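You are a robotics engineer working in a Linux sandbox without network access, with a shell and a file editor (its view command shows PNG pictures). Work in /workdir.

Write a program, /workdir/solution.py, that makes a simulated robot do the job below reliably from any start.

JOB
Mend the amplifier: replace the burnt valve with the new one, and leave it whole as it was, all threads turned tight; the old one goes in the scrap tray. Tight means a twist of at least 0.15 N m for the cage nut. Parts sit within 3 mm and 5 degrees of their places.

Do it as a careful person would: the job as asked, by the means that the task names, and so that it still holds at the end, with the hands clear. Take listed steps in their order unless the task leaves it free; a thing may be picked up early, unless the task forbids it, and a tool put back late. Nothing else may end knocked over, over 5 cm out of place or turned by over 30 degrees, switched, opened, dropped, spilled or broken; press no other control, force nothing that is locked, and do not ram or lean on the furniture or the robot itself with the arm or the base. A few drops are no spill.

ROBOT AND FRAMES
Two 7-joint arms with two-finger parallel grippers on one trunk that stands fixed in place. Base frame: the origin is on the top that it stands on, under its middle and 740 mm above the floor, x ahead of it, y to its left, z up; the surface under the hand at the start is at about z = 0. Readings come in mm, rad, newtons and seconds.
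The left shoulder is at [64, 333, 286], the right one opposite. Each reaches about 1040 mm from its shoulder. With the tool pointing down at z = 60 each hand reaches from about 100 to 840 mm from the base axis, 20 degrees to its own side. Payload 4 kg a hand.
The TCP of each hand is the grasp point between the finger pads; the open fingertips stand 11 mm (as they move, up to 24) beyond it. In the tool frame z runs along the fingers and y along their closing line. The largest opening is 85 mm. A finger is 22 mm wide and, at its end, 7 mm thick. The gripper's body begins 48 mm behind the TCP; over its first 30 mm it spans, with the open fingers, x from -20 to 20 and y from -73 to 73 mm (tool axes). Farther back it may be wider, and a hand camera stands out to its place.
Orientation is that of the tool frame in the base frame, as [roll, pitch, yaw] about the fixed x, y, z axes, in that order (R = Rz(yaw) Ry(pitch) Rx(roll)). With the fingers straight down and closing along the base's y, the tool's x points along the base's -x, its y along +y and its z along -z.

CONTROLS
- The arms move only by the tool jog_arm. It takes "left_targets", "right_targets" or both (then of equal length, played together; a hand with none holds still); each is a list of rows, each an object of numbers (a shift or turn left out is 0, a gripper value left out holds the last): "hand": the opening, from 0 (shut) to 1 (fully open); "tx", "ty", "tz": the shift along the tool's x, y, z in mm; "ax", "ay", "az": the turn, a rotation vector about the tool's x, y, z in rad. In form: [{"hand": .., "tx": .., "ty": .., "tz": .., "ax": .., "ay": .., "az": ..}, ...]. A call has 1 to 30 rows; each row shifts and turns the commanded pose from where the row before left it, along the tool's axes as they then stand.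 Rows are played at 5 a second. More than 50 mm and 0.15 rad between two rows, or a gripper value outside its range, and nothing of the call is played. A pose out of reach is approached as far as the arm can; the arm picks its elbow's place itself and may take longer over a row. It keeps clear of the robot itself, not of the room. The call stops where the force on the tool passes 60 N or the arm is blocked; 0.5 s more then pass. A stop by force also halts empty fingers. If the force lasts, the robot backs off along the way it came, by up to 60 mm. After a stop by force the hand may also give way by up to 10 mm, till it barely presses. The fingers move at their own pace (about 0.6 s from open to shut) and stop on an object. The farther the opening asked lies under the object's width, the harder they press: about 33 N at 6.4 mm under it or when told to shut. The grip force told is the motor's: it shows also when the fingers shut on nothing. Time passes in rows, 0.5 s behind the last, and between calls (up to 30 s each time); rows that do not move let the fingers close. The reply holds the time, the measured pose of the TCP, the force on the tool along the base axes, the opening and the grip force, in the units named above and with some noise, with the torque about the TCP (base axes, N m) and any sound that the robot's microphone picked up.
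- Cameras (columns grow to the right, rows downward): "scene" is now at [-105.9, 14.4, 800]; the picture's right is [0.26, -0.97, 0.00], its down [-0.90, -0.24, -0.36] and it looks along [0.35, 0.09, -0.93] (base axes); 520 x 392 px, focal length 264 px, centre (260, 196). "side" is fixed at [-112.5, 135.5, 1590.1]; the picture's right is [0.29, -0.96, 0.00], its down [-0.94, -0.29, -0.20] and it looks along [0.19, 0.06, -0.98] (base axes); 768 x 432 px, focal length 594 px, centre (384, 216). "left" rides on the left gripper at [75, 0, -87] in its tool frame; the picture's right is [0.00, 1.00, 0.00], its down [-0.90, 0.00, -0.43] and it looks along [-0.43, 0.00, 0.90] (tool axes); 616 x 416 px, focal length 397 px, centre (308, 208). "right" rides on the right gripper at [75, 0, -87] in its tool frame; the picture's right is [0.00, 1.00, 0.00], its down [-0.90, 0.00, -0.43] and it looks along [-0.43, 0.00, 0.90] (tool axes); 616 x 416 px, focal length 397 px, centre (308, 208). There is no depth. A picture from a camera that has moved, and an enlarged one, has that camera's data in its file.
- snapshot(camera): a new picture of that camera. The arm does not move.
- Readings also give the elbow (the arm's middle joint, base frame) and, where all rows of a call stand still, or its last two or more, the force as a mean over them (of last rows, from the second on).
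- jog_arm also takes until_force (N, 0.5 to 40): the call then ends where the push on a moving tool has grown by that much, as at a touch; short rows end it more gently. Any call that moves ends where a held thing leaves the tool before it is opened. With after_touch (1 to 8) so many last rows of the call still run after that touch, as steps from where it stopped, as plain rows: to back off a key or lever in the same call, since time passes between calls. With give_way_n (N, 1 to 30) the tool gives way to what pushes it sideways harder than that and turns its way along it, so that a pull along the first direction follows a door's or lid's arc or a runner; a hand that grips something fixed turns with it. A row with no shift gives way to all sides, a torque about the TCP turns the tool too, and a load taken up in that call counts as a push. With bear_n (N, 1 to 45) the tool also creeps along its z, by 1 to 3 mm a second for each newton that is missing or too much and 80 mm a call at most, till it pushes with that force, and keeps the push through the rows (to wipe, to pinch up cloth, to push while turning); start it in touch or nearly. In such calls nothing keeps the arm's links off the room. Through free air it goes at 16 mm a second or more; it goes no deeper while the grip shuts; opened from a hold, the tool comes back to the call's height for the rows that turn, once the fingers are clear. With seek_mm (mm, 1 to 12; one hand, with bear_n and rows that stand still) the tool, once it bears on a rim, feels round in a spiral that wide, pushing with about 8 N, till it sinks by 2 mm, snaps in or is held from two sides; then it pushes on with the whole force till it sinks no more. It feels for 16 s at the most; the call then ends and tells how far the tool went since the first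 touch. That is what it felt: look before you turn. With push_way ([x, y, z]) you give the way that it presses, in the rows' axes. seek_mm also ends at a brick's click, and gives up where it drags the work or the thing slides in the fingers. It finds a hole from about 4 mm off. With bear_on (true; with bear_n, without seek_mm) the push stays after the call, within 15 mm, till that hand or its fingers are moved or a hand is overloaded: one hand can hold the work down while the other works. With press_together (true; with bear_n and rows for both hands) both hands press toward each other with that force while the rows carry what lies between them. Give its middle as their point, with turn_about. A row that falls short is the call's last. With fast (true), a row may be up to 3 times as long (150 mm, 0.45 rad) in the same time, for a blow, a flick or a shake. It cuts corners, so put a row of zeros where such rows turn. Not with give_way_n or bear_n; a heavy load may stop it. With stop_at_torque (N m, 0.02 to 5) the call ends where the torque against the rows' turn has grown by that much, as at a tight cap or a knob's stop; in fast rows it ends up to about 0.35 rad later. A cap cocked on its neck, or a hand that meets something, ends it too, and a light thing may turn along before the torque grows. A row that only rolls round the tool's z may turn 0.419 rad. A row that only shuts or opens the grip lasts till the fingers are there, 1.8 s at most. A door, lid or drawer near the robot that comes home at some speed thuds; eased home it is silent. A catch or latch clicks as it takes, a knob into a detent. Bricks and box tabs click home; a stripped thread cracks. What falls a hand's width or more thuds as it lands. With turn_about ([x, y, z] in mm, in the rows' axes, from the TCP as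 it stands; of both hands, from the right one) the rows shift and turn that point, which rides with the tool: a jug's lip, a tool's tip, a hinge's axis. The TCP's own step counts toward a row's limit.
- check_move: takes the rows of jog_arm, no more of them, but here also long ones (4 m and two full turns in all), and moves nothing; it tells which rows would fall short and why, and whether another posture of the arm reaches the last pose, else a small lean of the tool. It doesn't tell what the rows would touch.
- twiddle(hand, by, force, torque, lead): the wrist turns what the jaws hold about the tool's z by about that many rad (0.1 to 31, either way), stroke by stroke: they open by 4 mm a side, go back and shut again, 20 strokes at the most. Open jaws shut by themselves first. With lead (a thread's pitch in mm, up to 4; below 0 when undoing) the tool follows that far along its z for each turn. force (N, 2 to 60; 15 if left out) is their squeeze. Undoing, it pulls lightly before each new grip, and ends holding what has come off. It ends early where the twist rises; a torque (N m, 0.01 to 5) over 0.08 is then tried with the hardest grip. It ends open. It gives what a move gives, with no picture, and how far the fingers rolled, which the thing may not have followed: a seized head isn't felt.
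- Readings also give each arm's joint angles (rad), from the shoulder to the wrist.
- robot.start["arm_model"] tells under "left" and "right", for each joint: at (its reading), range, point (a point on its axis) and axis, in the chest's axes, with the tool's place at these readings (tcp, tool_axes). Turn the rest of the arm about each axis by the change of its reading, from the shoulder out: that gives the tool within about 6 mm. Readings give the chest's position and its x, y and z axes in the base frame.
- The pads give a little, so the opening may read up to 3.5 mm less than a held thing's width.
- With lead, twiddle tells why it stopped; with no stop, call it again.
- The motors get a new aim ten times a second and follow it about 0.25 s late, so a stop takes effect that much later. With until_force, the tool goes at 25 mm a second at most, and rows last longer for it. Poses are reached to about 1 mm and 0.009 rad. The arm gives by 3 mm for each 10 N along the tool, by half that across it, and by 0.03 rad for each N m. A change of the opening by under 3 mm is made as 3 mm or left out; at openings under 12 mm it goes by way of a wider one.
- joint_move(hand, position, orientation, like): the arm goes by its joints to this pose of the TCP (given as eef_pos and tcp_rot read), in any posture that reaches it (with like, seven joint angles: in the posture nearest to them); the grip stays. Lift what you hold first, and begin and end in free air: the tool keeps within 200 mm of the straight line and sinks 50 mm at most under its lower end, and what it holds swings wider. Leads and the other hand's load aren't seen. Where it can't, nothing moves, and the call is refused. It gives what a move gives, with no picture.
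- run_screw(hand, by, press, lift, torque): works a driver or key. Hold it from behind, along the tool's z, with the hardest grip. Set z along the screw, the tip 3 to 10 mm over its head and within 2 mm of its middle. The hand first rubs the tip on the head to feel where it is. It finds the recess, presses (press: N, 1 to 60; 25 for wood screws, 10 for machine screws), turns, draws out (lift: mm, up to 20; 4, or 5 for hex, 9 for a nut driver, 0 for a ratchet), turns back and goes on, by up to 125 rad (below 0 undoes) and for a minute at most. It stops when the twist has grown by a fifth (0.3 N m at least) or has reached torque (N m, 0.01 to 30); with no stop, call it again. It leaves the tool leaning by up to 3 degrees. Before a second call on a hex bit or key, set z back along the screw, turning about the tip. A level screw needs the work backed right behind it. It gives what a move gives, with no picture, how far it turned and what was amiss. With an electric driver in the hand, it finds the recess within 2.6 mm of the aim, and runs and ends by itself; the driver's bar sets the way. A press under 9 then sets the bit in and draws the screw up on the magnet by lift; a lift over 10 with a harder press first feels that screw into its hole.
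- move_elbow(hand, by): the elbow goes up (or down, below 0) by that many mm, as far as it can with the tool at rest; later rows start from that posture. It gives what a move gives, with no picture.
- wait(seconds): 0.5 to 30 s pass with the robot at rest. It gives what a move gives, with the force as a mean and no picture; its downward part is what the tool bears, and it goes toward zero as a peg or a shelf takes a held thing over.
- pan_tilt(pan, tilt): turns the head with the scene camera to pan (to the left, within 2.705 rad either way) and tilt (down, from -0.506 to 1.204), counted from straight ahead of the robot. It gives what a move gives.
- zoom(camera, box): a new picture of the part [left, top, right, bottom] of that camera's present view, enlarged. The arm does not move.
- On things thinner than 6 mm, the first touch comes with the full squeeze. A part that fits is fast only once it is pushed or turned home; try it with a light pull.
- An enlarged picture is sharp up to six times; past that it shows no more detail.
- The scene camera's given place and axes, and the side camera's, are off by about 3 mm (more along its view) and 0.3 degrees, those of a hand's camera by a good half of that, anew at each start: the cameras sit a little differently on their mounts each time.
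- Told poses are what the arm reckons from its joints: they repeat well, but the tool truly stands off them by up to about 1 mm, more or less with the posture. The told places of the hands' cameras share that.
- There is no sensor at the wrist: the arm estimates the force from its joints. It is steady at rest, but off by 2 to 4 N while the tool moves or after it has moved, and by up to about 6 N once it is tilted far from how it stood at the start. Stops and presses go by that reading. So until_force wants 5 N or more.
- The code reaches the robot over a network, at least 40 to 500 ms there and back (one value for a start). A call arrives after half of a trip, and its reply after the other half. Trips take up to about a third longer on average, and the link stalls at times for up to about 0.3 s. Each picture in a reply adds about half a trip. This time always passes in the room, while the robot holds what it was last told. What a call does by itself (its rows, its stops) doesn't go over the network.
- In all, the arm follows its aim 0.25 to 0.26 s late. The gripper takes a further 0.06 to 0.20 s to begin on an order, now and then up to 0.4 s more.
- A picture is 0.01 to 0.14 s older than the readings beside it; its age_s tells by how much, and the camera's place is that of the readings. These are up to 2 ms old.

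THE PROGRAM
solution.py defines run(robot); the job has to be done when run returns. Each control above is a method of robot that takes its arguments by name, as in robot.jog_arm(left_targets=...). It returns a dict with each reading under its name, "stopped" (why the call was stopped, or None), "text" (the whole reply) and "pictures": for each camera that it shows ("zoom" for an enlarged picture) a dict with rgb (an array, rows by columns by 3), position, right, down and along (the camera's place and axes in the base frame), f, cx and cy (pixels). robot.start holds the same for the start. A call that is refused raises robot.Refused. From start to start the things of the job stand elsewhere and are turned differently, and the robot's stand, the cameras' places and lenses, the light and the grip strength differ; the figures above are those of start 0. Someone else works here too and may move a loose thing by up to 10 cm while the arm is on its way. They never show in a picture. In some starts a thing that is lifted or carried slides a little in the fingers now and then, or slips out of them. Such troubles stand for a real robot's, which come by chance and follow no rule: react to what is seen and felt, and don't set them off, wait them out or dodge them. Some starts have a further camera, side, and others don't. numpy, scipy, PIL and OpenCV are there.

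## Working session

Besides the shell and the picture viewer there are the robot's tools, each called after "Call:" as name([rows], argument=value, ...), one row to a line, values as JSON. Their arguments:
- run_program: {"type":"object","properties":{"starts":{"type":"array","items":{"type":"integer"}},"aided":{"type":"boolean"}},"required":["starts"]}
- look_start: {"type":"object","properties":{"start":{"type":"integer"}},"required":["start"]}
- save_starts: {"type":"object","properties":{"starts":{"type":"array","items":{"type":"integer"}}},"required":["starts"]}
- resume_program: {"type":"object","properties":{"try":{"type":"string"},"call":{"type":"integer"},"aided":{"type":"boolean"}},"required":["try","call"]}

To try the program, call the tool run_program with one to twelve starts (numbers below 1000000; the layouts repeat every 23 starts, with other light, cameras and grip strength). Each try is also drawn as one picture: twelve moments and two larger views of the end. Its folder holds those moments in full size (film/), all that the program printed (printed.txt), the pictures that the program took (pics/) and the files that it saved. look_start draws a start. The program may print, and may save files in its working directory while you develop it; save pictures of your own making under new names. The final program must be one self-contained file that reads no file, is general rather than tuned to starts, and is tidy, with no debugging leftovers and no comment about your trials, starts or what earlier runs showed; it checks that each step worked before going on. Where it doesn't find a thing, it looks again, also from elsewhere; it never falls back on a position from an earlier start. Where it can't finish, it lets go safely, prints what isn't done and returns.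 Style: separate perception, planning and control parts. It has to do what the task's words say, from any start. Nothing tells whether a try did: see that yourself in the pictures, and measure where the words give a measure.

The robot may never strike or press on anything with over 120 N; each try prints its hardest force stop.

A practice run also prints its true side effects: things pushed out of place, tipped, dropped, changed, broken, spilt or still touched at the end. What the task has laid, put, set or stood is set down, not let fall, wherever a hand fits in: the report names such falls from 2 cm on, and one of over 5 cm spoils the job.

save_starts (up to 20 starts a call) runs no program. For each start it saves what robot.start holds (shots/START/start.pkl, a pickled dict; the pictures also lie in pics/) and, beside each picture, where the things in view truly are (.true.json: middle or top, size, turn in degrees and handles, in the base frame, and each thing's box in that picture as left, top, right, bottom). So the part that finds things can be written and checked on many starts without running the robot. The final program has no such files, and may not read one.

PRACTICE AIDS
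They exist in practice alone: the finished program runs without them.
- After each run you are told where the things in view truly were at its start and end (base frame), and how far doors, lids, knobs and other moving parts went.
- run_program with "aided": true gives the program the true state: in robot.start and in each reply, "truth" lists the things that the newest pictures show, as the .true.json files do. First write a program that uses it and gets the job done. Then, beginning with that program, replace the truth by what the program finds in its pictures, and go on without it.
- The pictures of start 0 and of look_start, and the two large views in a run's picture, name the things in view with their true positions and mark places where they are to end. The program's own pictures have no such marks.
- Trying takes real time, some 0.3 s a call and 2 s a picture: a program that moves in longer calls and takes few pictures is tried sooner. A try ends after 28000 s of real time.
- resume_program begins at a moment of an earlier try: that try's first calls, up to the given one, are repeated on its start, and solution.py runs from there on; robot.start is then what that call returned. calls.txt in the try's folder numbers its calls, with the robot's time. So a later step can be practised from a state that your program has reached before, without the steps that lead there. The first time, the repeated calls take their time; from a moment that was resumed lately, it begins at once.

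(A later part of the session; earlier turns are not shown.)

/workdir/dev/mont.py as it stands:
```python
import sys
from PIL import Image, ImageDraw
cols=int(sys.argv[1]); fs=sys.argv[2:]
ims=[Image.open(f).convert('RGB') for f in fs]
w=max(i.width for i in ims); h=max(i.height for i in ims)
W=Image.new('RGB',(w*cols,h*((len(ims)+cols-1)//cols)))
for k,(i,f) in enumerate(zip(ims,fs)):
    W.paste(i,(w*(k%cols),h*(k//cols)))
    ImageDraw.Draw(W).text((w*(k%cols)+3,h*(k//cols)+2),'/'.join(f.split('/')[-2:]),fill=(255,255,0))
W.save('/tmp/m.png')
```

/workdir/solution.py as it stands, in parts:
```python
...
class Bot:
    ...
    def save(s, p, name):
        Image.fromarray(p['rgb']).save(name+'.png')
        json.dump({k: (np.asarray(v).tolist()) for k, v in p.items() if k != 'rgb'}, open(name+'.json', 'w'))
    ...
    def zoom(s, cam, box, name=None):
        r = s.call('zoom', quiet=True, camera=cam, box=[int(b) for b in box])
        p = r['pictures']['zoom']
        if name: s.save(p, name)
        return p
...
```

View /tmp/m.png

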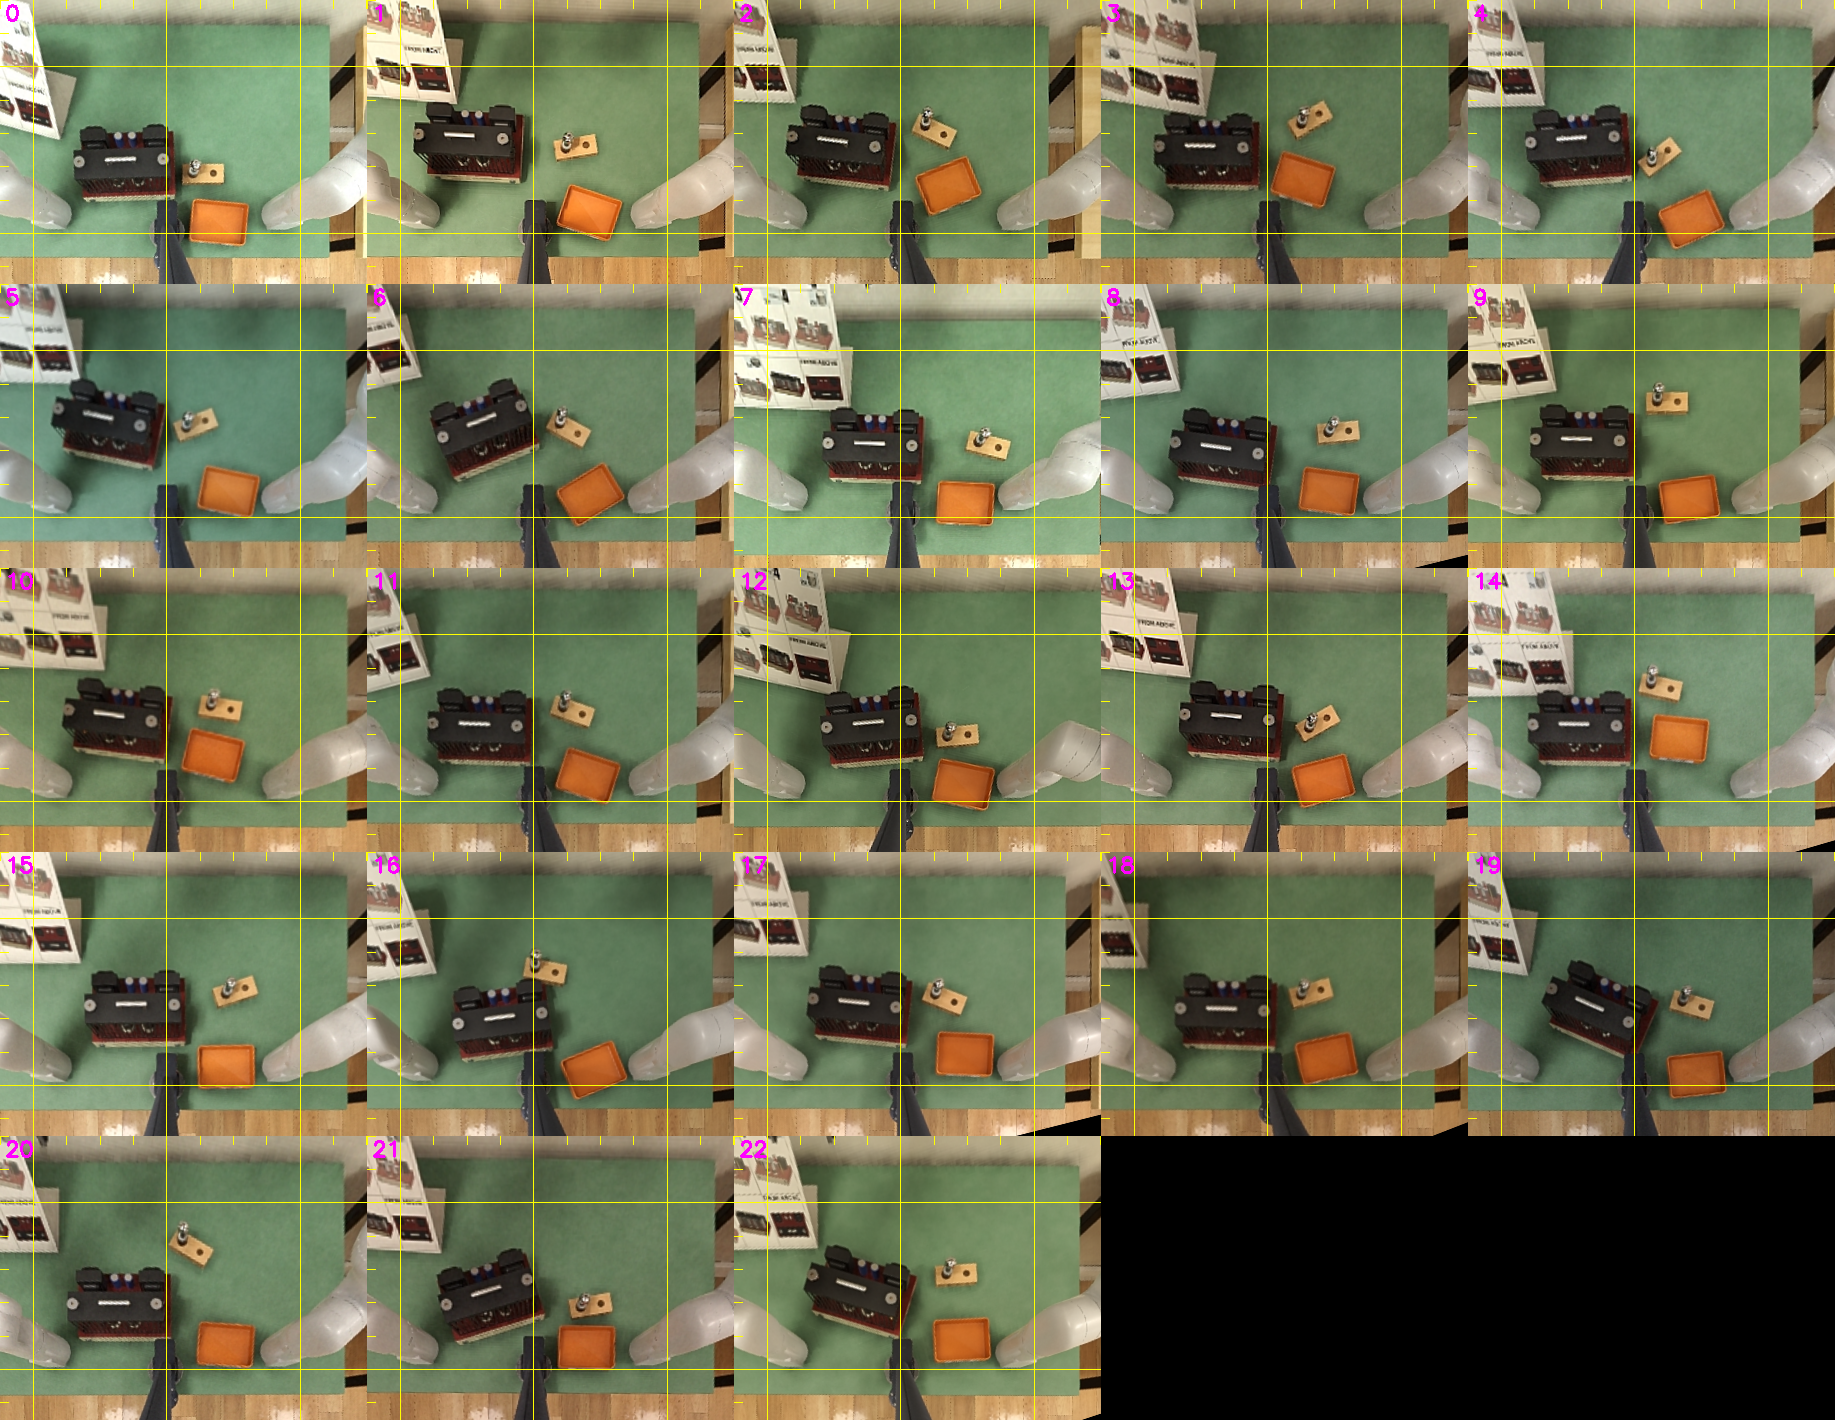

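```bash
cd /workdir; cat > dev/x1.py <<'E'
import numpy as np, json, time
from scipy.spatial.transform import Rotation
np.set_printoptions(precision=1, suppress=True, linewidth=200)

class Trouble(Exception): pass

def attitude(yaw, tilt=0., roll=0.):
    return (Rotation.from_euler('ZY', [yaw, -tilt], degrees=True).as_matrix() @ np.diag([1., -1., -1.])
            @ Rotation.from_euler('z', roll, degrees=True).as_matrix())

class Arm:
    def __init__(s, robot, side):
        s.robot, s.side = robot, side
        s.reply = robot.start
        s.p = s.position; s.R = s.rotation
        s.angles = np.array([np.degrees(np.arctan2(s.R[1,0], s.R[0,0])) % 360, 0, 0])
    def read(s, k): return np.array(s.reply[f'{s.side}_{k}'], float)
    position = property(lambda s: s.read('eef_pos'))
    rotation = property(lambda s: Rotation.from_euler('xyz', s.read('tcp_rot')).as_matrix())
    force = property(lambda s: s.read('ft_force'))
    width = property(lambda s: float(s.read('gripper_width')))
    def call(s, name, **k):
        r = s.reply = getattr(s.robot, name)(**k)
        extra = [l for l in r['text'].split('\n') if not l.startswith(('left_', 'right_', 'chest', 'head', 'clock', 'stopped')) and 'joints allow' not in l]
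        print(f"  [{r['clock']}] {name} {[x for x in k if 'targets' not in x]} p={s.position} aim={s.p} F={s.force} M={s.read('moment').tolist()} w={s.width} g={s.read('finger_force')} q={s.read('joint angles')}", r['stopped'] or '', extra or '')
        return r
    def play(s, rows, **k):
        return s.call('jog_arm', **{f'{s.side}_targets': rows}, **k)
    def rows(s, points, step=45., hand=None):
        rows = []
        for w in points:
            p1 = np.array(w[:3], float); a1 = s.angles.copy(); a1[:len(w)-3] = w[3:]
            p0, a0 = s.p, s.angles
            n = int(max(1, np.ceil(np.linalg.norm(p1-p0)/step), np.ceil(np.abs(a1-a0).sum()/8.)))
            for i in range(1, n+1):
                p, R = p0+(p1-p0)*i/n, attitude(*(a0+(a1-a0)*i/n))
                v = np.r_[s.R.T @ (p-s.p), Rotation.from_matrix(s.R.T @ R).as_rotvec()]
                rows.append(dict(zip(('tx','ty','tz','ax','ay','az'), map(float, v))))
                s.p, s.R = p, R
            s.angles = a1
        if hand is not None: rows[0]['hand'] = hand/85.
        return rows
    def move(s, *points, step=45., hand=None, **k):
        rows = s.rows(points, step, hand)
        while rows:
            r = s.play(rows[:30], **k); rows = rows[30:]
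            if 'out of reach' in r['text']: raise Trouble('reach')
            if r['stopped']:
                if 'until_force' not in k or 'left' in r['stopped']: 
                    print('STOPPED', r['stopped'])
                    s.p = s.position
                else: s.p = np.r_[s.p[:2], s.position[2]-s.force[2]/3.3]
                return True
        return False
    def to_z(s, z, **k): return s.move([*s.p[:2], z], **k)
    def grip(s, mm): return s.play([{'hand': mm/85.}])
    def heard(s, what): return any(what in l for l in s.reply['text'].split('\n') if l.startswith('heard'))

class Exp:
    def __init__(s, robot):
        s.robot = robot; s.a = Arm(robot, 'right'); s.l = Arm(robot, 'left'); s.known = {}; s.n = 0
        s.note(robot.start['truth'])
    def note(s, truth):
        s.truth = truth
        for t in truth:
            c = np.array(t.get('centre', t.get('top')))
            if t['name'] in ('amplifier chassis', 'scrap tray', 'valve stand', 'amplifier leaflet'):
                o = s.known.get(t['name'])
                if o and (np.abs(np.array(o.get('centre', o.get('top')))-c).max() > 1.5 or abs(o['yaw']-t['yaw']) > 1.5): print('MOVED', o, t)
            s.known[t['name']] = t
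    def snap(s, tag, cam='right', box=None):
        r = s.robot.zoom(camera=cam, box=box) if box else s.robot.snapshot(camera=cam)
        p = r['pictures']['zoom' if box else cam]
        s.note(r['truth']); s.n += 1
        from PIL import Image
        name = f's{s.n:03d}_{tag}'
        Image.fromarray(p['rgb']).save(name+'.png')
        d = {k: np.asarray(v).tolist() for k, v in p.items() if k != 'rgb'}
        d['truth'] = r['truth']; d['tcp'] = s.a.position.tolist(); d['R'] = s.a.rotation.tolist(); d['width'] = s.a.width
        json.dump(d, open(name+'.json', 'w'))
        return p
    def find(s, name, near):
        c = [t for t in s.truth if t['name'] == name]
        if not c or min(np.hypot(*(np.array(t['centre'][:2])-near[:2])) for t in c) > 30:
            print('NOTSEEN', name, near, c); s.snap('lost', 'scene')
            c = [t for t in s.truth if t['name'] == name]
        t = min(c, key=lambda t: np.hypot(*(np.array(t['centre'][:2])-near[:2])))
        if np.hypot(*(np.array(t['centre'][:2])-near[:2])) > 3 or t['tilt'] > 3: print('OFF', name, near, t)
        return t
    def inhand(s, name, tag):
        s.snap(tag)
        c = [t for t in s.truth if t['name'] == name]
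        if not c: print('INHAND', tag, 'not seen', s.a.width); return None
        t = min(c, key=lambda t: np.linalg.norm(np.array(t['centre'])-s.a.position))
        d = s.a.rotation.T @ (np.array(t['centre'])-s.a.position)
        print('INHAND', tag, d, 'tilt', t['tilt'], 'yaw', round((t['yaw']-s.a.angles[0]) % 360), 'w', s.a.width)
        return d, t
    def amp(s, u, v=0.):
        y = np.radians(s.yaw)
        return s.c + u*np.array([np.cos(y), np.sin(y)]) + v*np.array([np.sin(y), -np.cos(y)])
    def carry(s, name, xy, yaw, high, z):
        a = s.a
        s.inhand(name, name.replace(' ', '')+'_lifted')
        a.to_z(high, step=30)
        a.move([*xy, high, yaw]); a.to_z(z, step=30)
        r = s.inhand(name, name.replace(' ', '')+'_carried')
        if r is None or np.linalg.norm(r[0]) > 100:
            s.snap('slipped', 'scene'); print('SLIPPED', name, s.truth); raise Trouble('slipped')
        return r
    def park(s, name, xy, z, high=250, opening=45):
        a = s.a
        s.carry(name, xy, 90, high, z+25)
        a.to_z(z-8, step=3, until_force=6)
        a.to_z(a.position[2]+0.3)
        a.grip(opening); a.to_z(z+70); s.snap(name.replace(' ', '')+'_parked'); s.find(name, np.array(xy))
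    def fetch(s, name, xy, z, opening, high=250, yaw=90):
        a = s.a
        a.to_z(high); a.move([*xy, high, yaw], hand=85); a.to_z(z+90)
        for _ in range(3):
            s.snap(name.replace(' ', '')+'_find'); t = s.find(name, np.array(xy)); 
            far = np.hypot(*(np.array(t['centre'][:2])-a.p[:2])) > 5; xy = t['centre'][:2]
            if 'cage' in name and 'nut' not in name or name == 'valve clamp': yaw = yaw+(t['yaw']-yaw+90) % 180-90
            if not far: break
            a.move([*xy, z+90, yaw])
        a.move([*xy, z+35, yaw], hand=opening)
        s.snap(name.replace(' ', '')+'_near'); s.find(name, np.array(xy))
        a.to_z(z, step=5, until_force=8); a.grip(0); s.inhand(name, name.replace(' ', '')+'_grip')
        a.to_z(z+30, step=10)
    def strokes(s, sign, n, stop=None):
        a = s.a
        for i in range(n):
            rows = [{'hand': 21/85}]+[{'az': sign*0.4, 'tz': sign*0.0637}]*11
            r = a.play(rows, **({'stop_at_torque': stop} if stop else {}))
            a.p = a.p-[0, 0, sign*0.7]
            if r['stopped']:
                print('STROKE STOP', i, r['stopped']); return True
            if i < n-1 or sign > 0: a.play([{'hand': 34/85}]+[{'az': -sign*0.4}]*11)
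            else: a.angles[0] += 252.1; a.R = attitude(*a.angles)
    def unscrew(s, u, spot):
        a = s.a; xy = s.amp(u); az = np.degrees(np.arctan2(xy[1]+333, xy[0]-64))
        a.to_z(250); a.move([*xy, 250, s.yaw], hand=85); s.snap('nut_a')
        a.move([*xy, 245, az+160]); s.snap('nut_b')
        a.move([*xy, 245, az-92], hand=50); s.snap('nut_c')
        a.to_z(203, step=5, until_force=8); s.snap('nut_d')
        a.grip(0); s.strokes(-1, 9)
        for k in range(5):
            z0 = a.p[2]
            if not a.to_z(z0+14, step=2, until_force=7): break
            print('NUT STILL ON', k); a.to_z(z0); a.grip(34); a.move([*a.p, a.angles[0]-252.1]); s.strokes(-1, 1)
        s.park('cage nut', spot, 27)
    def pull(s, name, z, opening, xy):
        a = s.a
        a.to_z(250); a.move([*xy, 250, s.yaw], hand=opening); s.snap(name.replace(' ', '')+'_over'); a.to_z(z+35); s.snap(name.replace(' ', '')+'_near')
        a.to_z(z, step=5, until_force=8); s.snap(name.replace(' ', '')+'_open'); a.grip(0); s.inhand(name, name.replace(' ', '')+'_grip')
        peak = 0
        for i in range(9):
            a.to_z(a.p[2]+2.5); f = -a.force[2]; peak = max(peak, f)
            if a.position[2] > z+7 and f < 8: break
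        print('PULL', name, peak, 'grip', a.read('finger_force'))
        a.to_z(z+30, step=10)
    def press(s, name, limit):
        a = s.a; peak = 0; z0 = a.position[2]
        for i in range(16):
            a.to_z(a.p[2]-1.5); peak = max(peak, a.force[2])
            if a.heard('snap') or a.force[2] > limit: break
        print('PRESS', name, peak, 'snap', a.heard('snap'), 'from', z0, 'to', a.position[2]); s.inhand(name, name.replace(' ', '')+'_pressed')
        for i in range(4):
            if a.force[2] < 3: break
            a.to_z(a.p[2]+a.force[2]/3.3*0.9, step=2)
    def seat(s, name, xy, z, high=250, hover=22):
        a = s.a
        d, t = s.carry(name, xy, s.yaw, high, z+hover)
        a.to_z(z-6, step=2, until_force=6)
        print('SEAT', name, a.position[2], 'expected', z, a.force); s.inhand(name, name.replace(' ', '')+'_seated')
    def overview(s, tag):
        a = s.a
        a.to_z(max(a.p[2], 250)); a.move([*s.amp(35), 290, s.yaw], hand=85); s.snap(tag)
    def run(s):
        a = s.a
        s.l.move([*s.l.p[:2], max(s.l.p[2], 450)], [330, 520, 480, 180])
        s.robot.pan_tilt(pan=-0.1, tilt=1.2)
        s.snap('survey', 'scene')
        cage = s.known['valve cage']; nuts = sorted([np.array(t['centre'][:2]) for t in s.truth if t['name'] == 'cage nut'], key=lambda c: c[1])
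        s.c = (nuts[0]+nuts[1]+cage['centre'][:2])/3; d = nuts[1]-nuts[0]; s.yaw = np.degrees(np.arctan2(d[1], d[0]))
        a.move([*a.p[:2], 400, 120]); a.move([*s.amp(35), 290, s.yaw], hand=85); s.snap('amp')
        nut_spot = {-96: [440, -270], 96: [440, -340]}; cap_spot = {-64: [510, -270], 64: [510, -340]}; cage_spot = [520, -30]; clamp_spot = [370, -320]
        for u in (-96, 96): s.unscrew(u, nut_spot[u])
        s.overview('amp_nonuts')
        a.move([*s.c, 250, s.yaw], hand=40); s.snap('cage_over'); a.to_z(205, step=5, until_force=8); a.grip(0); s.inhand('valve cage', 'cage_grip')
        a.to_z(345, step=15); s.park('valve cage', cage_spot, 150, 355, 40)
        s.overview('amp_nocage')
        for u in (-64, 64):
            s.pull('clamp cap', 173, 35, s.amp(u)); s.park('clamp cap', cap_spot[u], 27, opening=35)
        s.overview('amp_nocaps')
        a.move([*s.c, 210, s.yaw], hand=28); a.to_z(173, step=5, until_force=8); a.grip(0); s.inhand('valve clamp', 'clamp_grip')
        a.to_z(205, step=8); s.park('valve clamp', clamp_spot, 30, opening=28)
        s.overview('amp_noclamp')
        b = np.array(s.known['burnt valve']['centre'][:2]); ub = 28*np.sign((b-s.c) @ (s.amp(1)-s.c)); print('BURNT', ub)
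        s.pull('burnt valve', 130, 42, s.amp(ub))
        a.to_z(290, step=20)
        tr = s.known['scrap tray']; T = np.array(tr['top'][:2]); V = np.array(s.known['new valve']['centre'][:2])
        def gap(y):
            e = np.array([np.cos(np.radians(y)), np.sin(np.radians(y))]); w = V-T
            return abs(e[0]*w[1]-e[1]*w[0])-abs(y-175)*0.5
        yaw = max(range(150, 196, 5), key=gap); e = np.array([np.cos(np.radians(yaw)), np.sin(np.radians(yaw))])
        a.move([*(T-70*e), 290, 140]); s.inhand('burnt valve', 'burnt_carried'); s.snap('tray_scene', 'scene')
        a.move([*(T-50*e), 230, yaw, 55, 15]); s.snap('tray_tilted')
        T = np.array(s.known['scrap tray']['top'][:2])
        a.move([*(T-20*e), 90]); s.snap('tray_near'); a.to_z(40, step=3, until_force=6); print('TRAY', a.position)
        a.to_z(a.position[2]+0.3); a.grip(45)
        a.move(a.p-a.R[:, 2]*30+[0, 0, 40]); a.to_z(240); s.snap('tray_done'); print('BURNT at', s.known['burnt valve'], s.known['scrap tray'])
        a.move([*(T-100*e), 260, 140, 0, 0])
        s.overview('amp_socket'); a.move([*s.amp(ub), 230, s.yaw]); s.snap('socket')
        nv = s.known['new valve']; 
        s.fetch('new valve', nv['centre'][:2], 83, 50, yaw=90)
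        s.seat('new valve', s.amp(ub), 139, 290, 40); s.press('new valve', 38); a.grip(42); a.to_z(200); s.snap('valve_in'); print('VALVE', s.known['new valve'])
        s.fetch('valve clamp', clamp_spot, 30, 28); s.seat('valve clamp', s.c, 173); a.to_z(a.position[2]+.3); a.grip(28); a.to_z(240); s.snap('clamp_in')
        for u in (64, -64):
            s.fetch('clamp cap', cap_spot[u], 27, 35); s.seat('clamp cap', s.amp(u), 175); s.press('clamp cap', 38); a.grip(32); a.to_z(215); s.snap('cap_in'); print('CAP', s.find('clamp cap', s.amp(u)))
        s.overview('amp_caps')
        s.fetch('valve cage', cage_spot, 150, 40); s.seat('valve cage', s.c, 205, 355, 135); a.to_z(a.position[2]+.3); a.grip(40)
        s.overview('amp_cage')
        for u in (96, -96):
            s.fetch('cage nut', nut_spot[u], 27, 48); s.seat('cage nut', s.amp(u), 209)
            a.to_z(a.position[2]+.3); a.grip(36); xy = s.amp(u); az = np.degrees(np.arctan2(xy[1]+333, xy[0]-64))
            a.move([*a.p, az+160]); a.to_z(208)
            s.strokes(1, 11, 0.22); s.snap('nut_turned'); print('NUT', s.find('cage nut', s.amp(u)))
            r = a.call('twiddle', hand='right', by=3, lead=1, torque=0.25)
            print('TWIDDLE', r['stopped']); s.snap('nut_tight'); print('NUT', s.find('cage nut', s.amp(u)))
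            a.p = a.position; a.R = a.rotation; y = np.degrees(np.arctan2(a.R[1, 0], a.R[0, 0])); a.angles[0] = az+(y-az+180) % 360-180
            a.grip(45); a.to_z(250)
        s.overview('amp_end'); a.move([330, -150, 350, 90]); s.snap('end', 'scene'); print('DONE', a.reply['clock'])

def run(robot):
    e = Exp(robot)
    try: e.run()
    except Trouble as t: print('TROUBLE', t)
    for i in range(12): print('.')
E
cp dev/x1.py solution.py; python3 -c "import solution"
```

```text
(no output)
```

Call:
run_program(starts=[1,2,3], aided=true)

```text
start 1: the program ran to its end; ended at 249 s after 83 calls; force stops 0; side effects: amp nut0 is still touched; picture: runs/019_start1/film.png
truly, at the start (base frame, mm): amplifier chassis middle [240.0, 167.0, 94.0], turned -93.0 degrees; valve cage middle [197.0, 170.0, 128.0], turned -93.0 degrees; new valve middle [244.0, -89.0, 55.0], turned -171.0 degrees; cage nut middle [203.0, 266.0, 184.0], turned -93.0 degrees; cage nut middle [192.0, 74.0, 184.0], turned -93.0 degrees; burnt valve middle [196.0, 142.0, 102.0], turned -93.0 degrees; scrap tray top [56.0, -156.0, 2.0], turned -108.0 degrees; valve stand middle [249.0, -118.0, 11.0], turned -81.0 degrees
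truly, at the end (base frame, mm): amplifier chassis middle [240.0, 167.0, 94.0], turned -93.0 degrees; valve cage middle [197.0, 170.0, 128.0], turned -93.0 degrees; good valve middle [199.0, 198.0, 102.0], turned -93.0 degrees; new valve middle [244.0, -89.0, 55.0], turned -171.0 degrees; cage nut middle [191.0, 267.0, 231.0], turned 155.0 degrees; cage nut middle [442.0, -269.0, 8.0], turned -126.0 degrees; burnt valve middle [196.0, 142.0, 102.0], turned -93.0 degrees; scrap tray top [56.0, -156.0, 2.0], turned -108.0 degrees; amplifier leaflet middle [498.0, 432.0, 133.0], turned -95.0 degrees
.8 265.8 207.9] F=[-0.4  0.1  1.2] M=[0.05, 0.01, 0.08] w=34.5 g=0.0 q=[ 1.8  1.1  1.6  1.  -1.2  1.8 -3.1]  
  [218.6] jog_arm [] p=[202.7 265.9 210.5] aim=[202.8 265.8 207.9] F=[ 0.5 -0.2  0.7] M=[0.1, 0.01, 0.1] w=23.5 g=19.2 q=[ 1.   1.  -1.   0.9  0.8  1.5  0.4]  
  [223.5] jog_arm [] p=[201.5 265.8 211.5] aim=[202.8 265.8 208.6] F=[-0.3  0.2  1.5] M=[0.04, -0.06, -0.07] w=34.5 g=0.1 q=[ 1.8  1.1  1.6  1.  -1.2  1.8 -3.1]  
  [228.4] jog_arm [] p=[202.7 265.5 211.7] aim=[202.8 265.8 208.6] F=[ 0.1 -0.6 -0.8] M=[0.07, -0.05, 0.09] w=23.5 g=19.1 q=[ 1.   1.  -1.   0.9  0.7  1.5  0.4]  
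  [229.8] jog_arm ['until_force'] p=[202.7 265.5 211.7] aim=[202.8 265.8 223.3] F=[ 0.4 -0.4 -0.9] M=[0.0, 0.0, 0.13] w=23.5 g=18.7 q=[ 1.   1.  -1.   0.9  0.7  1.5  0.4] stopped in row 4 (right hand): the force on the tool changed by as much as was asked; the commanded pose now lies on the row's line, as far along as the tool got 
NUT STILL ON 0
  [230.6] jog_arm [] p=[202.7 265.5 211.7] aim=[202.8 265.8 209.3] F=[ 0.4 -1.   1.6] M=[-0.03, 0.01, 0.14] w=23.5 g=18.9 q=[ 1.   1.  -1.   0.9  0.7  1.5  0.4]  
  [231.6] jog_arm [] p=[202.9 265.9 209.1] aim=[202.8 265.8 209.3] F=[-1.   0.9  1.6] M=[-0.32, -0.26, 0.01] w=34.5 g=0.0 q=[ 1.   1.  -1.   0.9  0.7  1.5  0.4]  
  [238.5] jog_arm [] p=[201.7 266.1 209.5] aim=[202.8 265.8 209.3] F=[ 1.2 -0.3  2.1] M=[0.18, 0.05, -0.2] w=34.5 g=0.1 q=[ 1.6  0.9  0.7  1.  -0.5  1.5 -3.1]  
  [240.1] jog_arm [] p=[202.  266.3 208.7] aim=[202.8 265.8 209.3] F=[ 0.  -0.6  1.4] M=[0.09, 0.16, -0.06] w=34.5 g=0.1 q=[ 1.8  1.1  1.6  1.  -1.2  1.8 -3.1]  
  [245.3] jog_arm [] p=[202.5 265.8 209.6] aim=[202.8 265.8 209.3] F=[ 1.1 -0.4  0.4] M=[0.09, 0.28, -0.07] w=23.5 g=19.0 q=[ 1.   1.  -0.9  0.9  0.7  1.5  0.4]  
  [247.4] jog_arm ['until_force'] p=[202.4 266.1 223.9] aim=[202.8 265.8 224. ] F=[-1.4  0.6 -0.6] M=[0.04, -0.3, -0.09] w=23.5 g=19.2 q=[ 1.   0.9 -0.9  0.9  0.7  1.5  0.4]  
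INHAND cagenut_lifted [ 0.2 -0.4 18.9] tilt 0 yaw 281 w 23.5
  [248.5] jog_arm [] p=[202.6 265.8 250.4] aim=[202.8 265.8 250. ] F=[ 0.6  0.6 -0.5] M=[-0.13, -0.2, -0.16] w=23.5 g=18.9 q=[ 1.   0.9 -0.9  0.8  0.7  1.6  0.5]  
  [249.4] jog_arm [] p=[191.5 267.2 250.1] aim=[ 440. -340.  250.] F=[0.  0.1 0.7] M=[-0.06, -0.07, -0.04] w=23.5 g=19.3 q=[ 1.1  0.9 -0.9  0.8  0.7  1.6  0.4]  ['right hand out of reach, approached as far as the arm can: row 1 (row 1: the arm would meet the other arm; short by 23.0 mm and 0.087 rad)']
TROUBLE reach
.
.
.
.
.
.
.
.
.
.
.
.

start 2: the program ran to its end; ended at 258 s after 83 calls; force stops 0; side effects: amp nut0 is still touched; picture: runs/019_start2/film.png
truly, at the start (base frame, mm): amplifier chassis middle [229.0, 157.0, 94.0], turned -97.0 degrees; valve cage middle [186.0, 162.0, 128.0], turned -97.0 degrees; new valve middle [313.0, -66.0, 55.0], turned 156.0 degrees; cage nut middle [197.0, 257.0, 184.0], turned -97.0 degrees; cage nut middle [175.0, 67.0, 184.0], turned -97.0 degrees; scrap tray top [137.0, -133.0, 2.0], turned -67.0 degrees; valve stand middle [301.0, -93.0, 11.0], turned -114.0 degrees
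truly, at the end (base frame, mm): amplifier chassis middle [229.0, 157.0, 94.0], turned -97.0 degrees; valve cage middle [186.0, 162.0, 128.0], turned -97.0 degrees; new valve middle [313.0, -66.0, 55.0], turned 156.0 degrees; cage nut middle [182.0, 259.0, 231.0], turned 150.0 degrees; cage nut middle [441.0, -270.0, 8.0], turned -126.0 degrees; scrap tray top [137.0, -133.0, 2.0], turned -67.0 degrees; amplifier leaflet middle [490.0, 528.0, 133.0], turned -91.0 degrees; valve stand middle [301.0, -93.0, 11.0], turned -114.0 degrees
q=[ 0.9  1.  -1.1  1.   0.9  1.6  0.3]  
  [232.0] jog_arm [] p=[196.1 258.2 211.2] aim=[197.  257.4 208.6] F=[ 1.1 -1.1  1. ] M=[0.11, 0.19, 0.01] w=34.4 g=0.0 q=[ 1.8  1.2  1.7  1.  -1.3  1.8 -3.1]  
  [236.7] jog_arm [] p=[197.5 257.6 212.1] aim=[197.  257.4 208.6] F=[ 3.  -2.9 -1.1] M=[0.1, 0.06, -0.15] w=23.6 g=16.8 q=[ 0.9  1.  -1.1  1.   0.9  1.6  0.3]  
  [238.2] jog_arm ['until_force'] p=[197.5 257.7 212.1] aim=[197.  257.4 223.3] F=[ 3.2 -2.5 -1.3] M=[0.05, 0.17, -0.12] w=23.6 g=16.7 q=[ 0.9  1.  -1.1  1.   0.9  1.6  0.3] stopped in row 4 (right hand): the force on the tool changed by as much as was asked; the commanded pose now lies on the row's line, as far along as the tool got 
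NUT STILL ON 0
  [239.0] jog_arm [] p=[197.5 257.7 212.1] aim=[197.  257.4 209.3] F=[ 3.1 -2.5 -1.3] M=[0.06, 0.16, -0.12] w=23.6 g=16.3 q=[ 0.9  1.  -1.1  1.   0.9  1.6  0.3]  
  [240.1] jog_arm [] p=[195.7 258.3 212. ] aim=[197.  257.4 209.3] F=[-0.2 -1.9 -0.4] M=[0.23, 0.04, -0.01] w=34.4 g=0.0 q=[ 1.   1.  -1.1  1.   0.9  1.6  0.3]  
  [247.1] jog_arm [] p=[195.8 258.3 212.5] aim=[197.  257.4 209.3] F=[0.2 1.  0.8] M=[-0.19, 0.17, 0.01] w=34.4 g=0.0 q=[ 1.7  0.9  0.8  1.  -0.6  1.5 -3.1]  
  [248.5] jog_arm [] p=[195.  258.4 212. ] aim=[197.  257.4 209.3] F=[-0.2 -0.7  0.2] M=[-0.05, 0.12, 0.06] w=34.4 g=0.1 q=[ 1.8  1.2  1.7  1.  -1.3  1.8 -3.1]  
  [253.5] jog_arm [] p=[197.1 257.9 212.6] aim=[197.  257.4 209.3] F=[ 2.5 -1.9 -1. ] M=[0.1, 0.15, 0.1] w=24.0 g=16.7 q=[ 1.   1.  -1.1  1.   0.9  1.6  0.3]  
  [255.5] jog_arm ['until_force'] p=[196.  258.3 226.9] aim=[197.  257.4 224. ] F=[-0.3 -1.1 -0.6] M=[0.05, -0.03, -0.02] w=24.0 g=16.7 q=[ 1.   1.  -1.1  0.9  0.9  1.6  0.3]  
MOVED {'name': 'scrap tray', 'centre': [137.0, -133.0, 18.0], 'size': [160.0, 120.0, 35.0], 'yaw': -67.0, 'tilt': 0, 'foot_top_z': [0.0, 35.0]} {'name': 'scrap tray', 'top': [137.0, -133.0, 2.0], 'size': [150.0, 110.0], 'yaw': -67.0}
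INHAND cagenut_lifted [-0.3 -0.2 21.9] tilt 0 yaw 276 w 24.0
  [256.9] jog_arm [] p=[195.5 258.2 252.8] aim=[197.  257.4 250. ] F=[ 0.8 -1.1 -1. ] M=[-0.02, 0.19, -0.13] w=24.0 g=17.0 q=[ 1.   1.  -1.1  0.9  0.8  1.7  0.3]  
  [257.7] jog_arm [] p=[181.8 259.6 253.4] aim=[ 440. -340.  250.] F=[-1.2 -0.9 -1. ] M=[0.1, 0.05, -0.09] w=24.0 g=17.1 q=[ 1.   1.  -1.1  0.9  0.9  1.7  0.2]  ['right hand out of reach, approached as far as the arm can: row 1 (row 1: the arm would meet the other arm; short by 20.0 mm and 0.087 rad)']
TROUBLE reach
.
.
.
.
.
.
.
.
.
.
.
.

start 3: the program ran to its end; ended at 146 s after 49 calls; force stops 0; side effects: none; picture: runs/019_start3/film.png
truly, at the start (base frame, mm): amplifier chassis middle [219.0, 158.0, 94.0], turned -91.0 degrees; valve cage middle [176.0, 158.0, 128.0], turned -91.0 degrees; good valve middle [176.0, 186.0, 102.0], turned -91.0 degrees; new valve middle [317.0, -95.0, 55.0], turned -150.0 degrees; cage nut middle [177.0, 254.0, 184.0], turned -91.0 degrees; cage nut middle [174.0, 62.0, 184.0], turned -91.0 degrees; burnt valve middle [175.0, 130.0, 102.0], turned -91.0 degrees; scrap tray top [154.0, -98.0, 2.0], turned -108.0 degrees
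truly, at the end (base frame, mm): amplifier chassis middle [219.0, 158.0, 94.0], turned -91.0 degrees; valve cage middle [176.0, 158.0, 128.0], turned -91.0 degrees; good valve middle [176.0, 186.0, 102.0], turned -91.0 degrees; new valve middle [317.0, -95.0, 55.0], turned -150.0 degrees; cage nut middle [177.0, 254.0, 184.0], turned -91.0 degrees; cage nut middle [440.0, -272.0, 8.0], turned -126.0 degrees; burnt valve middle [175.0, 130.0, 102.0], turned -91.0 degrees; scrap tray top [154.0, -98.0, 2.0], turned -108.0 degrees; amplifier leaflet middle [481.0, 378.0, 133.0], turned -100.0 degrees; scrap tray middle [154.0, -98.0, 18.0], turned -108.0 degrees
genut_carried [-2.6 -0.3 22.8] tilt 0 yaw 144 w 23.4
  [133.4] jog_arm ['until_force'] p=[ 440.4 -269.2   29.8] aim=[ 440. -270.   19.] F=[-1.8 -1.9  1.1] M=[0.35, -0.16, 0.02] w=23.4 g=19.4 q=[-0.6  1.1 -1.2  2.   1.2  1.   0.3] stopped in row 11 (right hand): the force on the tool changed by as much as was asked; the commanded pose now lies on the row's line, as far along as the tool got 
  [134.4] jog_arm [] p=[ 440.4 -269.3   30.7] aim=[ 440.  -270.    30.1] F=[-1.3 -2.8 -0.3] M=[0.52, -0.14, 0.07] w=23.4 g=18.8 q=[-0.6  1.1 -1.2  2.   1.2  1.   0.3]  
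  [135.9] jog_arm [] p=[ 440.4 -269.3   30.6] aim=[ 440.  -270.    30.1] F=[-1.3 -2.8  0.3] M=[0.5, -0.13, 0.07] w=45.1 g=0.2 q=[-0.6  1.1 -1.2  2.   1.2  1.   0.3]  
  [137.1] jog_arm [] p=[ 440.4 -269.4   97.6] aim=[ 440. -270.   97.] F=[-0.7 -2.3  0.3] M=[0.36, -0.08, 0.06] w=45.1 g=0.0 q=[-0.6  0.9 -1.3  2.   1.   1.1  0.4]  
MOVED {'name': 'scrap tray', 'centre': [154.0, -98.0, 18.0], 'size': [160.0, 120.0, 35.0], 'yaw': -108.0, 'tilt': 0, 'foot_top_z': [0.0, 35.0]} {'name': 'scrap tray', 'top': [154.0, -98.0, 2.0], 'size': [150.0, 110.0], 'yaw': -108.0}
MOVED {'name': 'scrap tray', 'top': [154.0, -98.0, 2.0], 'size': [150.0, 110.0], 'yaw': -108.0} {'name': 'scrap tray', 'centre': [154.0, -98.0, 18.0], 'size': [160.0, 120.0, 35.0], 'yaw': -108.0, 'tilt': 0, 'foot_top_z': [0.0, 35.0]}
  [139.5] jog_arm [] p=[ 439.8 -269.   250.1] aim=[ 440. -270.  250.] F=[-0.3 -2.6  1. ] M=[0.41, 0.15, -0.14] w=45.1 g=0.0 q=[-0.7  0.8 -1.6  1.7  0.8  1.4  0.6]  
  [143.2] jog_arm [] p=[176.1 254.3 249.3] aim=[177.2 254.  250. ] F=[-0.5 -1.3  0.4] M=[0.22, -0.06, -0.02] w=85.0 g=0.1 q=[ 1.   0.9 -1.   0.9  0.8  1.6 -0.2]  
MOVED {'name': 'scrap tray', 'centre': [154.0, -98.0, 18.0], 'size': [160.0, 120.0, 35.0], 'yaw': -108.0, 'tilt': 0, 'foot_top_z': [0.0, 35.0]} {'name': 'scrap tray', 'top': [154.0, -98.0, 2.0], 'size': [150.0, 110.0], 'yaw': -108.0}
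MOVED {'name': 'scrap tray', 'top': [154.0, -98.0, 2.0], 'size': [150.0, 110.0], 'yaw': -108.0} {'name': 'scrap tray', 'centre': [154.0, -98.0, 18.0], 'size': [160.0, 120.0, 35.0], 'yaw': -108.0, 'tilt': 0, 'foot_top_z': [0.0, 35.0]}
  [145.5] jog_arm [] p=[177.  254.2 248.4] aim=[177.2 254.  245. ] F=[-0.6 -2.2  1.5] M=[0.38, -0.03, -0.08] w=85.0 g=0.1 q=[ 1.   0.9 -1.1  0.9  0.8  1.6  0.2]  ['right hand out of reach, approached as far as the arm can: row 4 (row 4: the arm would meet the other arm; short by 0.0 mm and 0.14 rad)']
TROUBLE reach
.
.
.
.
.
.
.
.
.
.
.
.
```

```bash
cd /workdir; ls runs/019_start1/film; head -12 runs/019_start1/printed.txt | cut -c1-250; python3 dev/mont.py 2 runs/019_start1/film/$(ls runs/019_start1/film | tail -1) runs/019_start1/film/$(ls runs/019_start1/film | tail -2 | head -1)  runs/019_start1/film/$(ls runs/019_start1/film | head -8 | tail -1) runs/019_start1/s001_survey.png
```

```text
00_0s.png
01_17s.png
02_30s.png
03_57s.png
04_76s.png
05_102s.png
06_116s.png
07_139s.png
08_159s.png
09_189s.png
10_214s.png
11_249s.png
  [2.4] jog_arm [] p=[329.9 520.7 479.8] aim=[330. 520. 480.] F=[-0.8 -2.2 -0.9] M=[0.31, -0.07, 0.0] w=85.2 g=0.1 q=[ 1.5 -0.6  1.2  1.3  0.6  2.   3. ]  
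  [6.1] jog_arm [] p=[373.2 -46.9 400.2] aim=[373.2 -47.3 400. ] F=[ 0.6 -1.   0.5] M=[0.12, -0.03, -0.12] w=85.2 g=0.0 q=[ 0.7  0.3 -0.   1.3  0.   1.6  1.4]  
  [9.2] jog_arm [] p=[199.8 204.4 290.6] aim=[199.3 204.9 290. ] F=[ 0.7 -0.3  0.3] M=[-0.07, 0.21, 0.07] w=85.2 g=0.0 q=[ 1.3  0.6 -0.   1.1  0.   1.5  0.2]  
  [10.3] jog_arm [] p=[199.5 204.8 250.9] aim=[199.3 204.9 250. ] F=[0.6 0.5 0.9] M=[-0.07, 0.1, -0.09] w=85.2 g=0.0 q=[ 1.3  0.6 -0.   1.2  0.   1.4  0.2]  
  [12.3] jog_arm [] p=[192.3  75.5 250. ] aim=[191.8  74.2 250. ] F=[0.6 0.5 1.7] M=[-0.04, 0.22, 0.16] w=85.2 g=0.0 q=[ 1.2  0.3 -0.   1.6  0.   1.2  0.3]  
MOVED {'name': 'scrap tray', 'top': [56.0, -156.0, 2.0], 'size': [150.0, 110.0], 'yaw': -108.0} {'name': 'scrap tray', 'centre': [56.0, -156.0, 18.0], 'size': [160.0, 120.0, 35.0], 'yaw': -108.0, 'tilt': 0, 'foot_top_z': [0.0, 35.0]}
  [17.1] jog_arm [] p=[192.2  75.2 244.4] aim=[191.8  74.2 245. ] F=[-0.2  1.1  0.2] M=[-0.15, -0.11, -0.03] w=85.2 g=0.1 q=[ 0.8  0.4 -0.6  1.6  0.2  1.2  2.6]  
MOVED {'name': 'scrap tray', 'centre': [56.0, -156.0, 18.0], 'size': [160.0, 120.0, 35.0], 'yaw': -108.0, 'tilt': 0, 'foot_top_z': [0.0, 35.0]} {'name': 'scrap tray', 'top': [56.0, -156.0, 2.0], 'size': [150.0, 110.0], 'yaw': -108.0}
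MOVED {'name': 'scrap tray', 'top': [56.0, -156.0, 2.0], 'size': [150.0, 110.0], 'yaw': -108.0} {'name': 'scrap tray', 'centre': [56.0, -156.0, 18.0], 'size': [160.0, 120.0, 35.0], 'yaw': -108.0, 'tilt': 0, 'foot_top_z': [0.0, 35.0]}
  [24.2] jog_arm [] p=[191.9  75.4 244.4] aim=[191.8  74.2 245. ] F=[0.8 1.  0.5] M=[0.11, 0.16, -0.01] w=50.5 g=0.0 q=[ 1.5  0.3  0.3  1.7 -0.1  1.1 -1.2]  
  [26.0] jog_arm [] p=[192.2  74.4 244.6] aim=[191.8  74.2 245. ] F=[-0.9  0.4  1.3] M=[-0.08, -0.32, -0.23] w=50.5 g=0.1 q=[ 1.5  0.3  0.4  1.7 -0.1  1.2 -1.5]  
MOVED {'name': 'scrap tray', 'centre': [56.0, -156.0, 18.0], 'size': [160.0, 120.0, 35.0], 'yaw': -108.0, 'tilt': 0, 'foot_top_z': [0.0, 35.0]} {'name': 'scrap tray', 'top': [56.0, -156.0, 2.0], 'size': [150.0, 110.0], 'yaw': -108.0}
```

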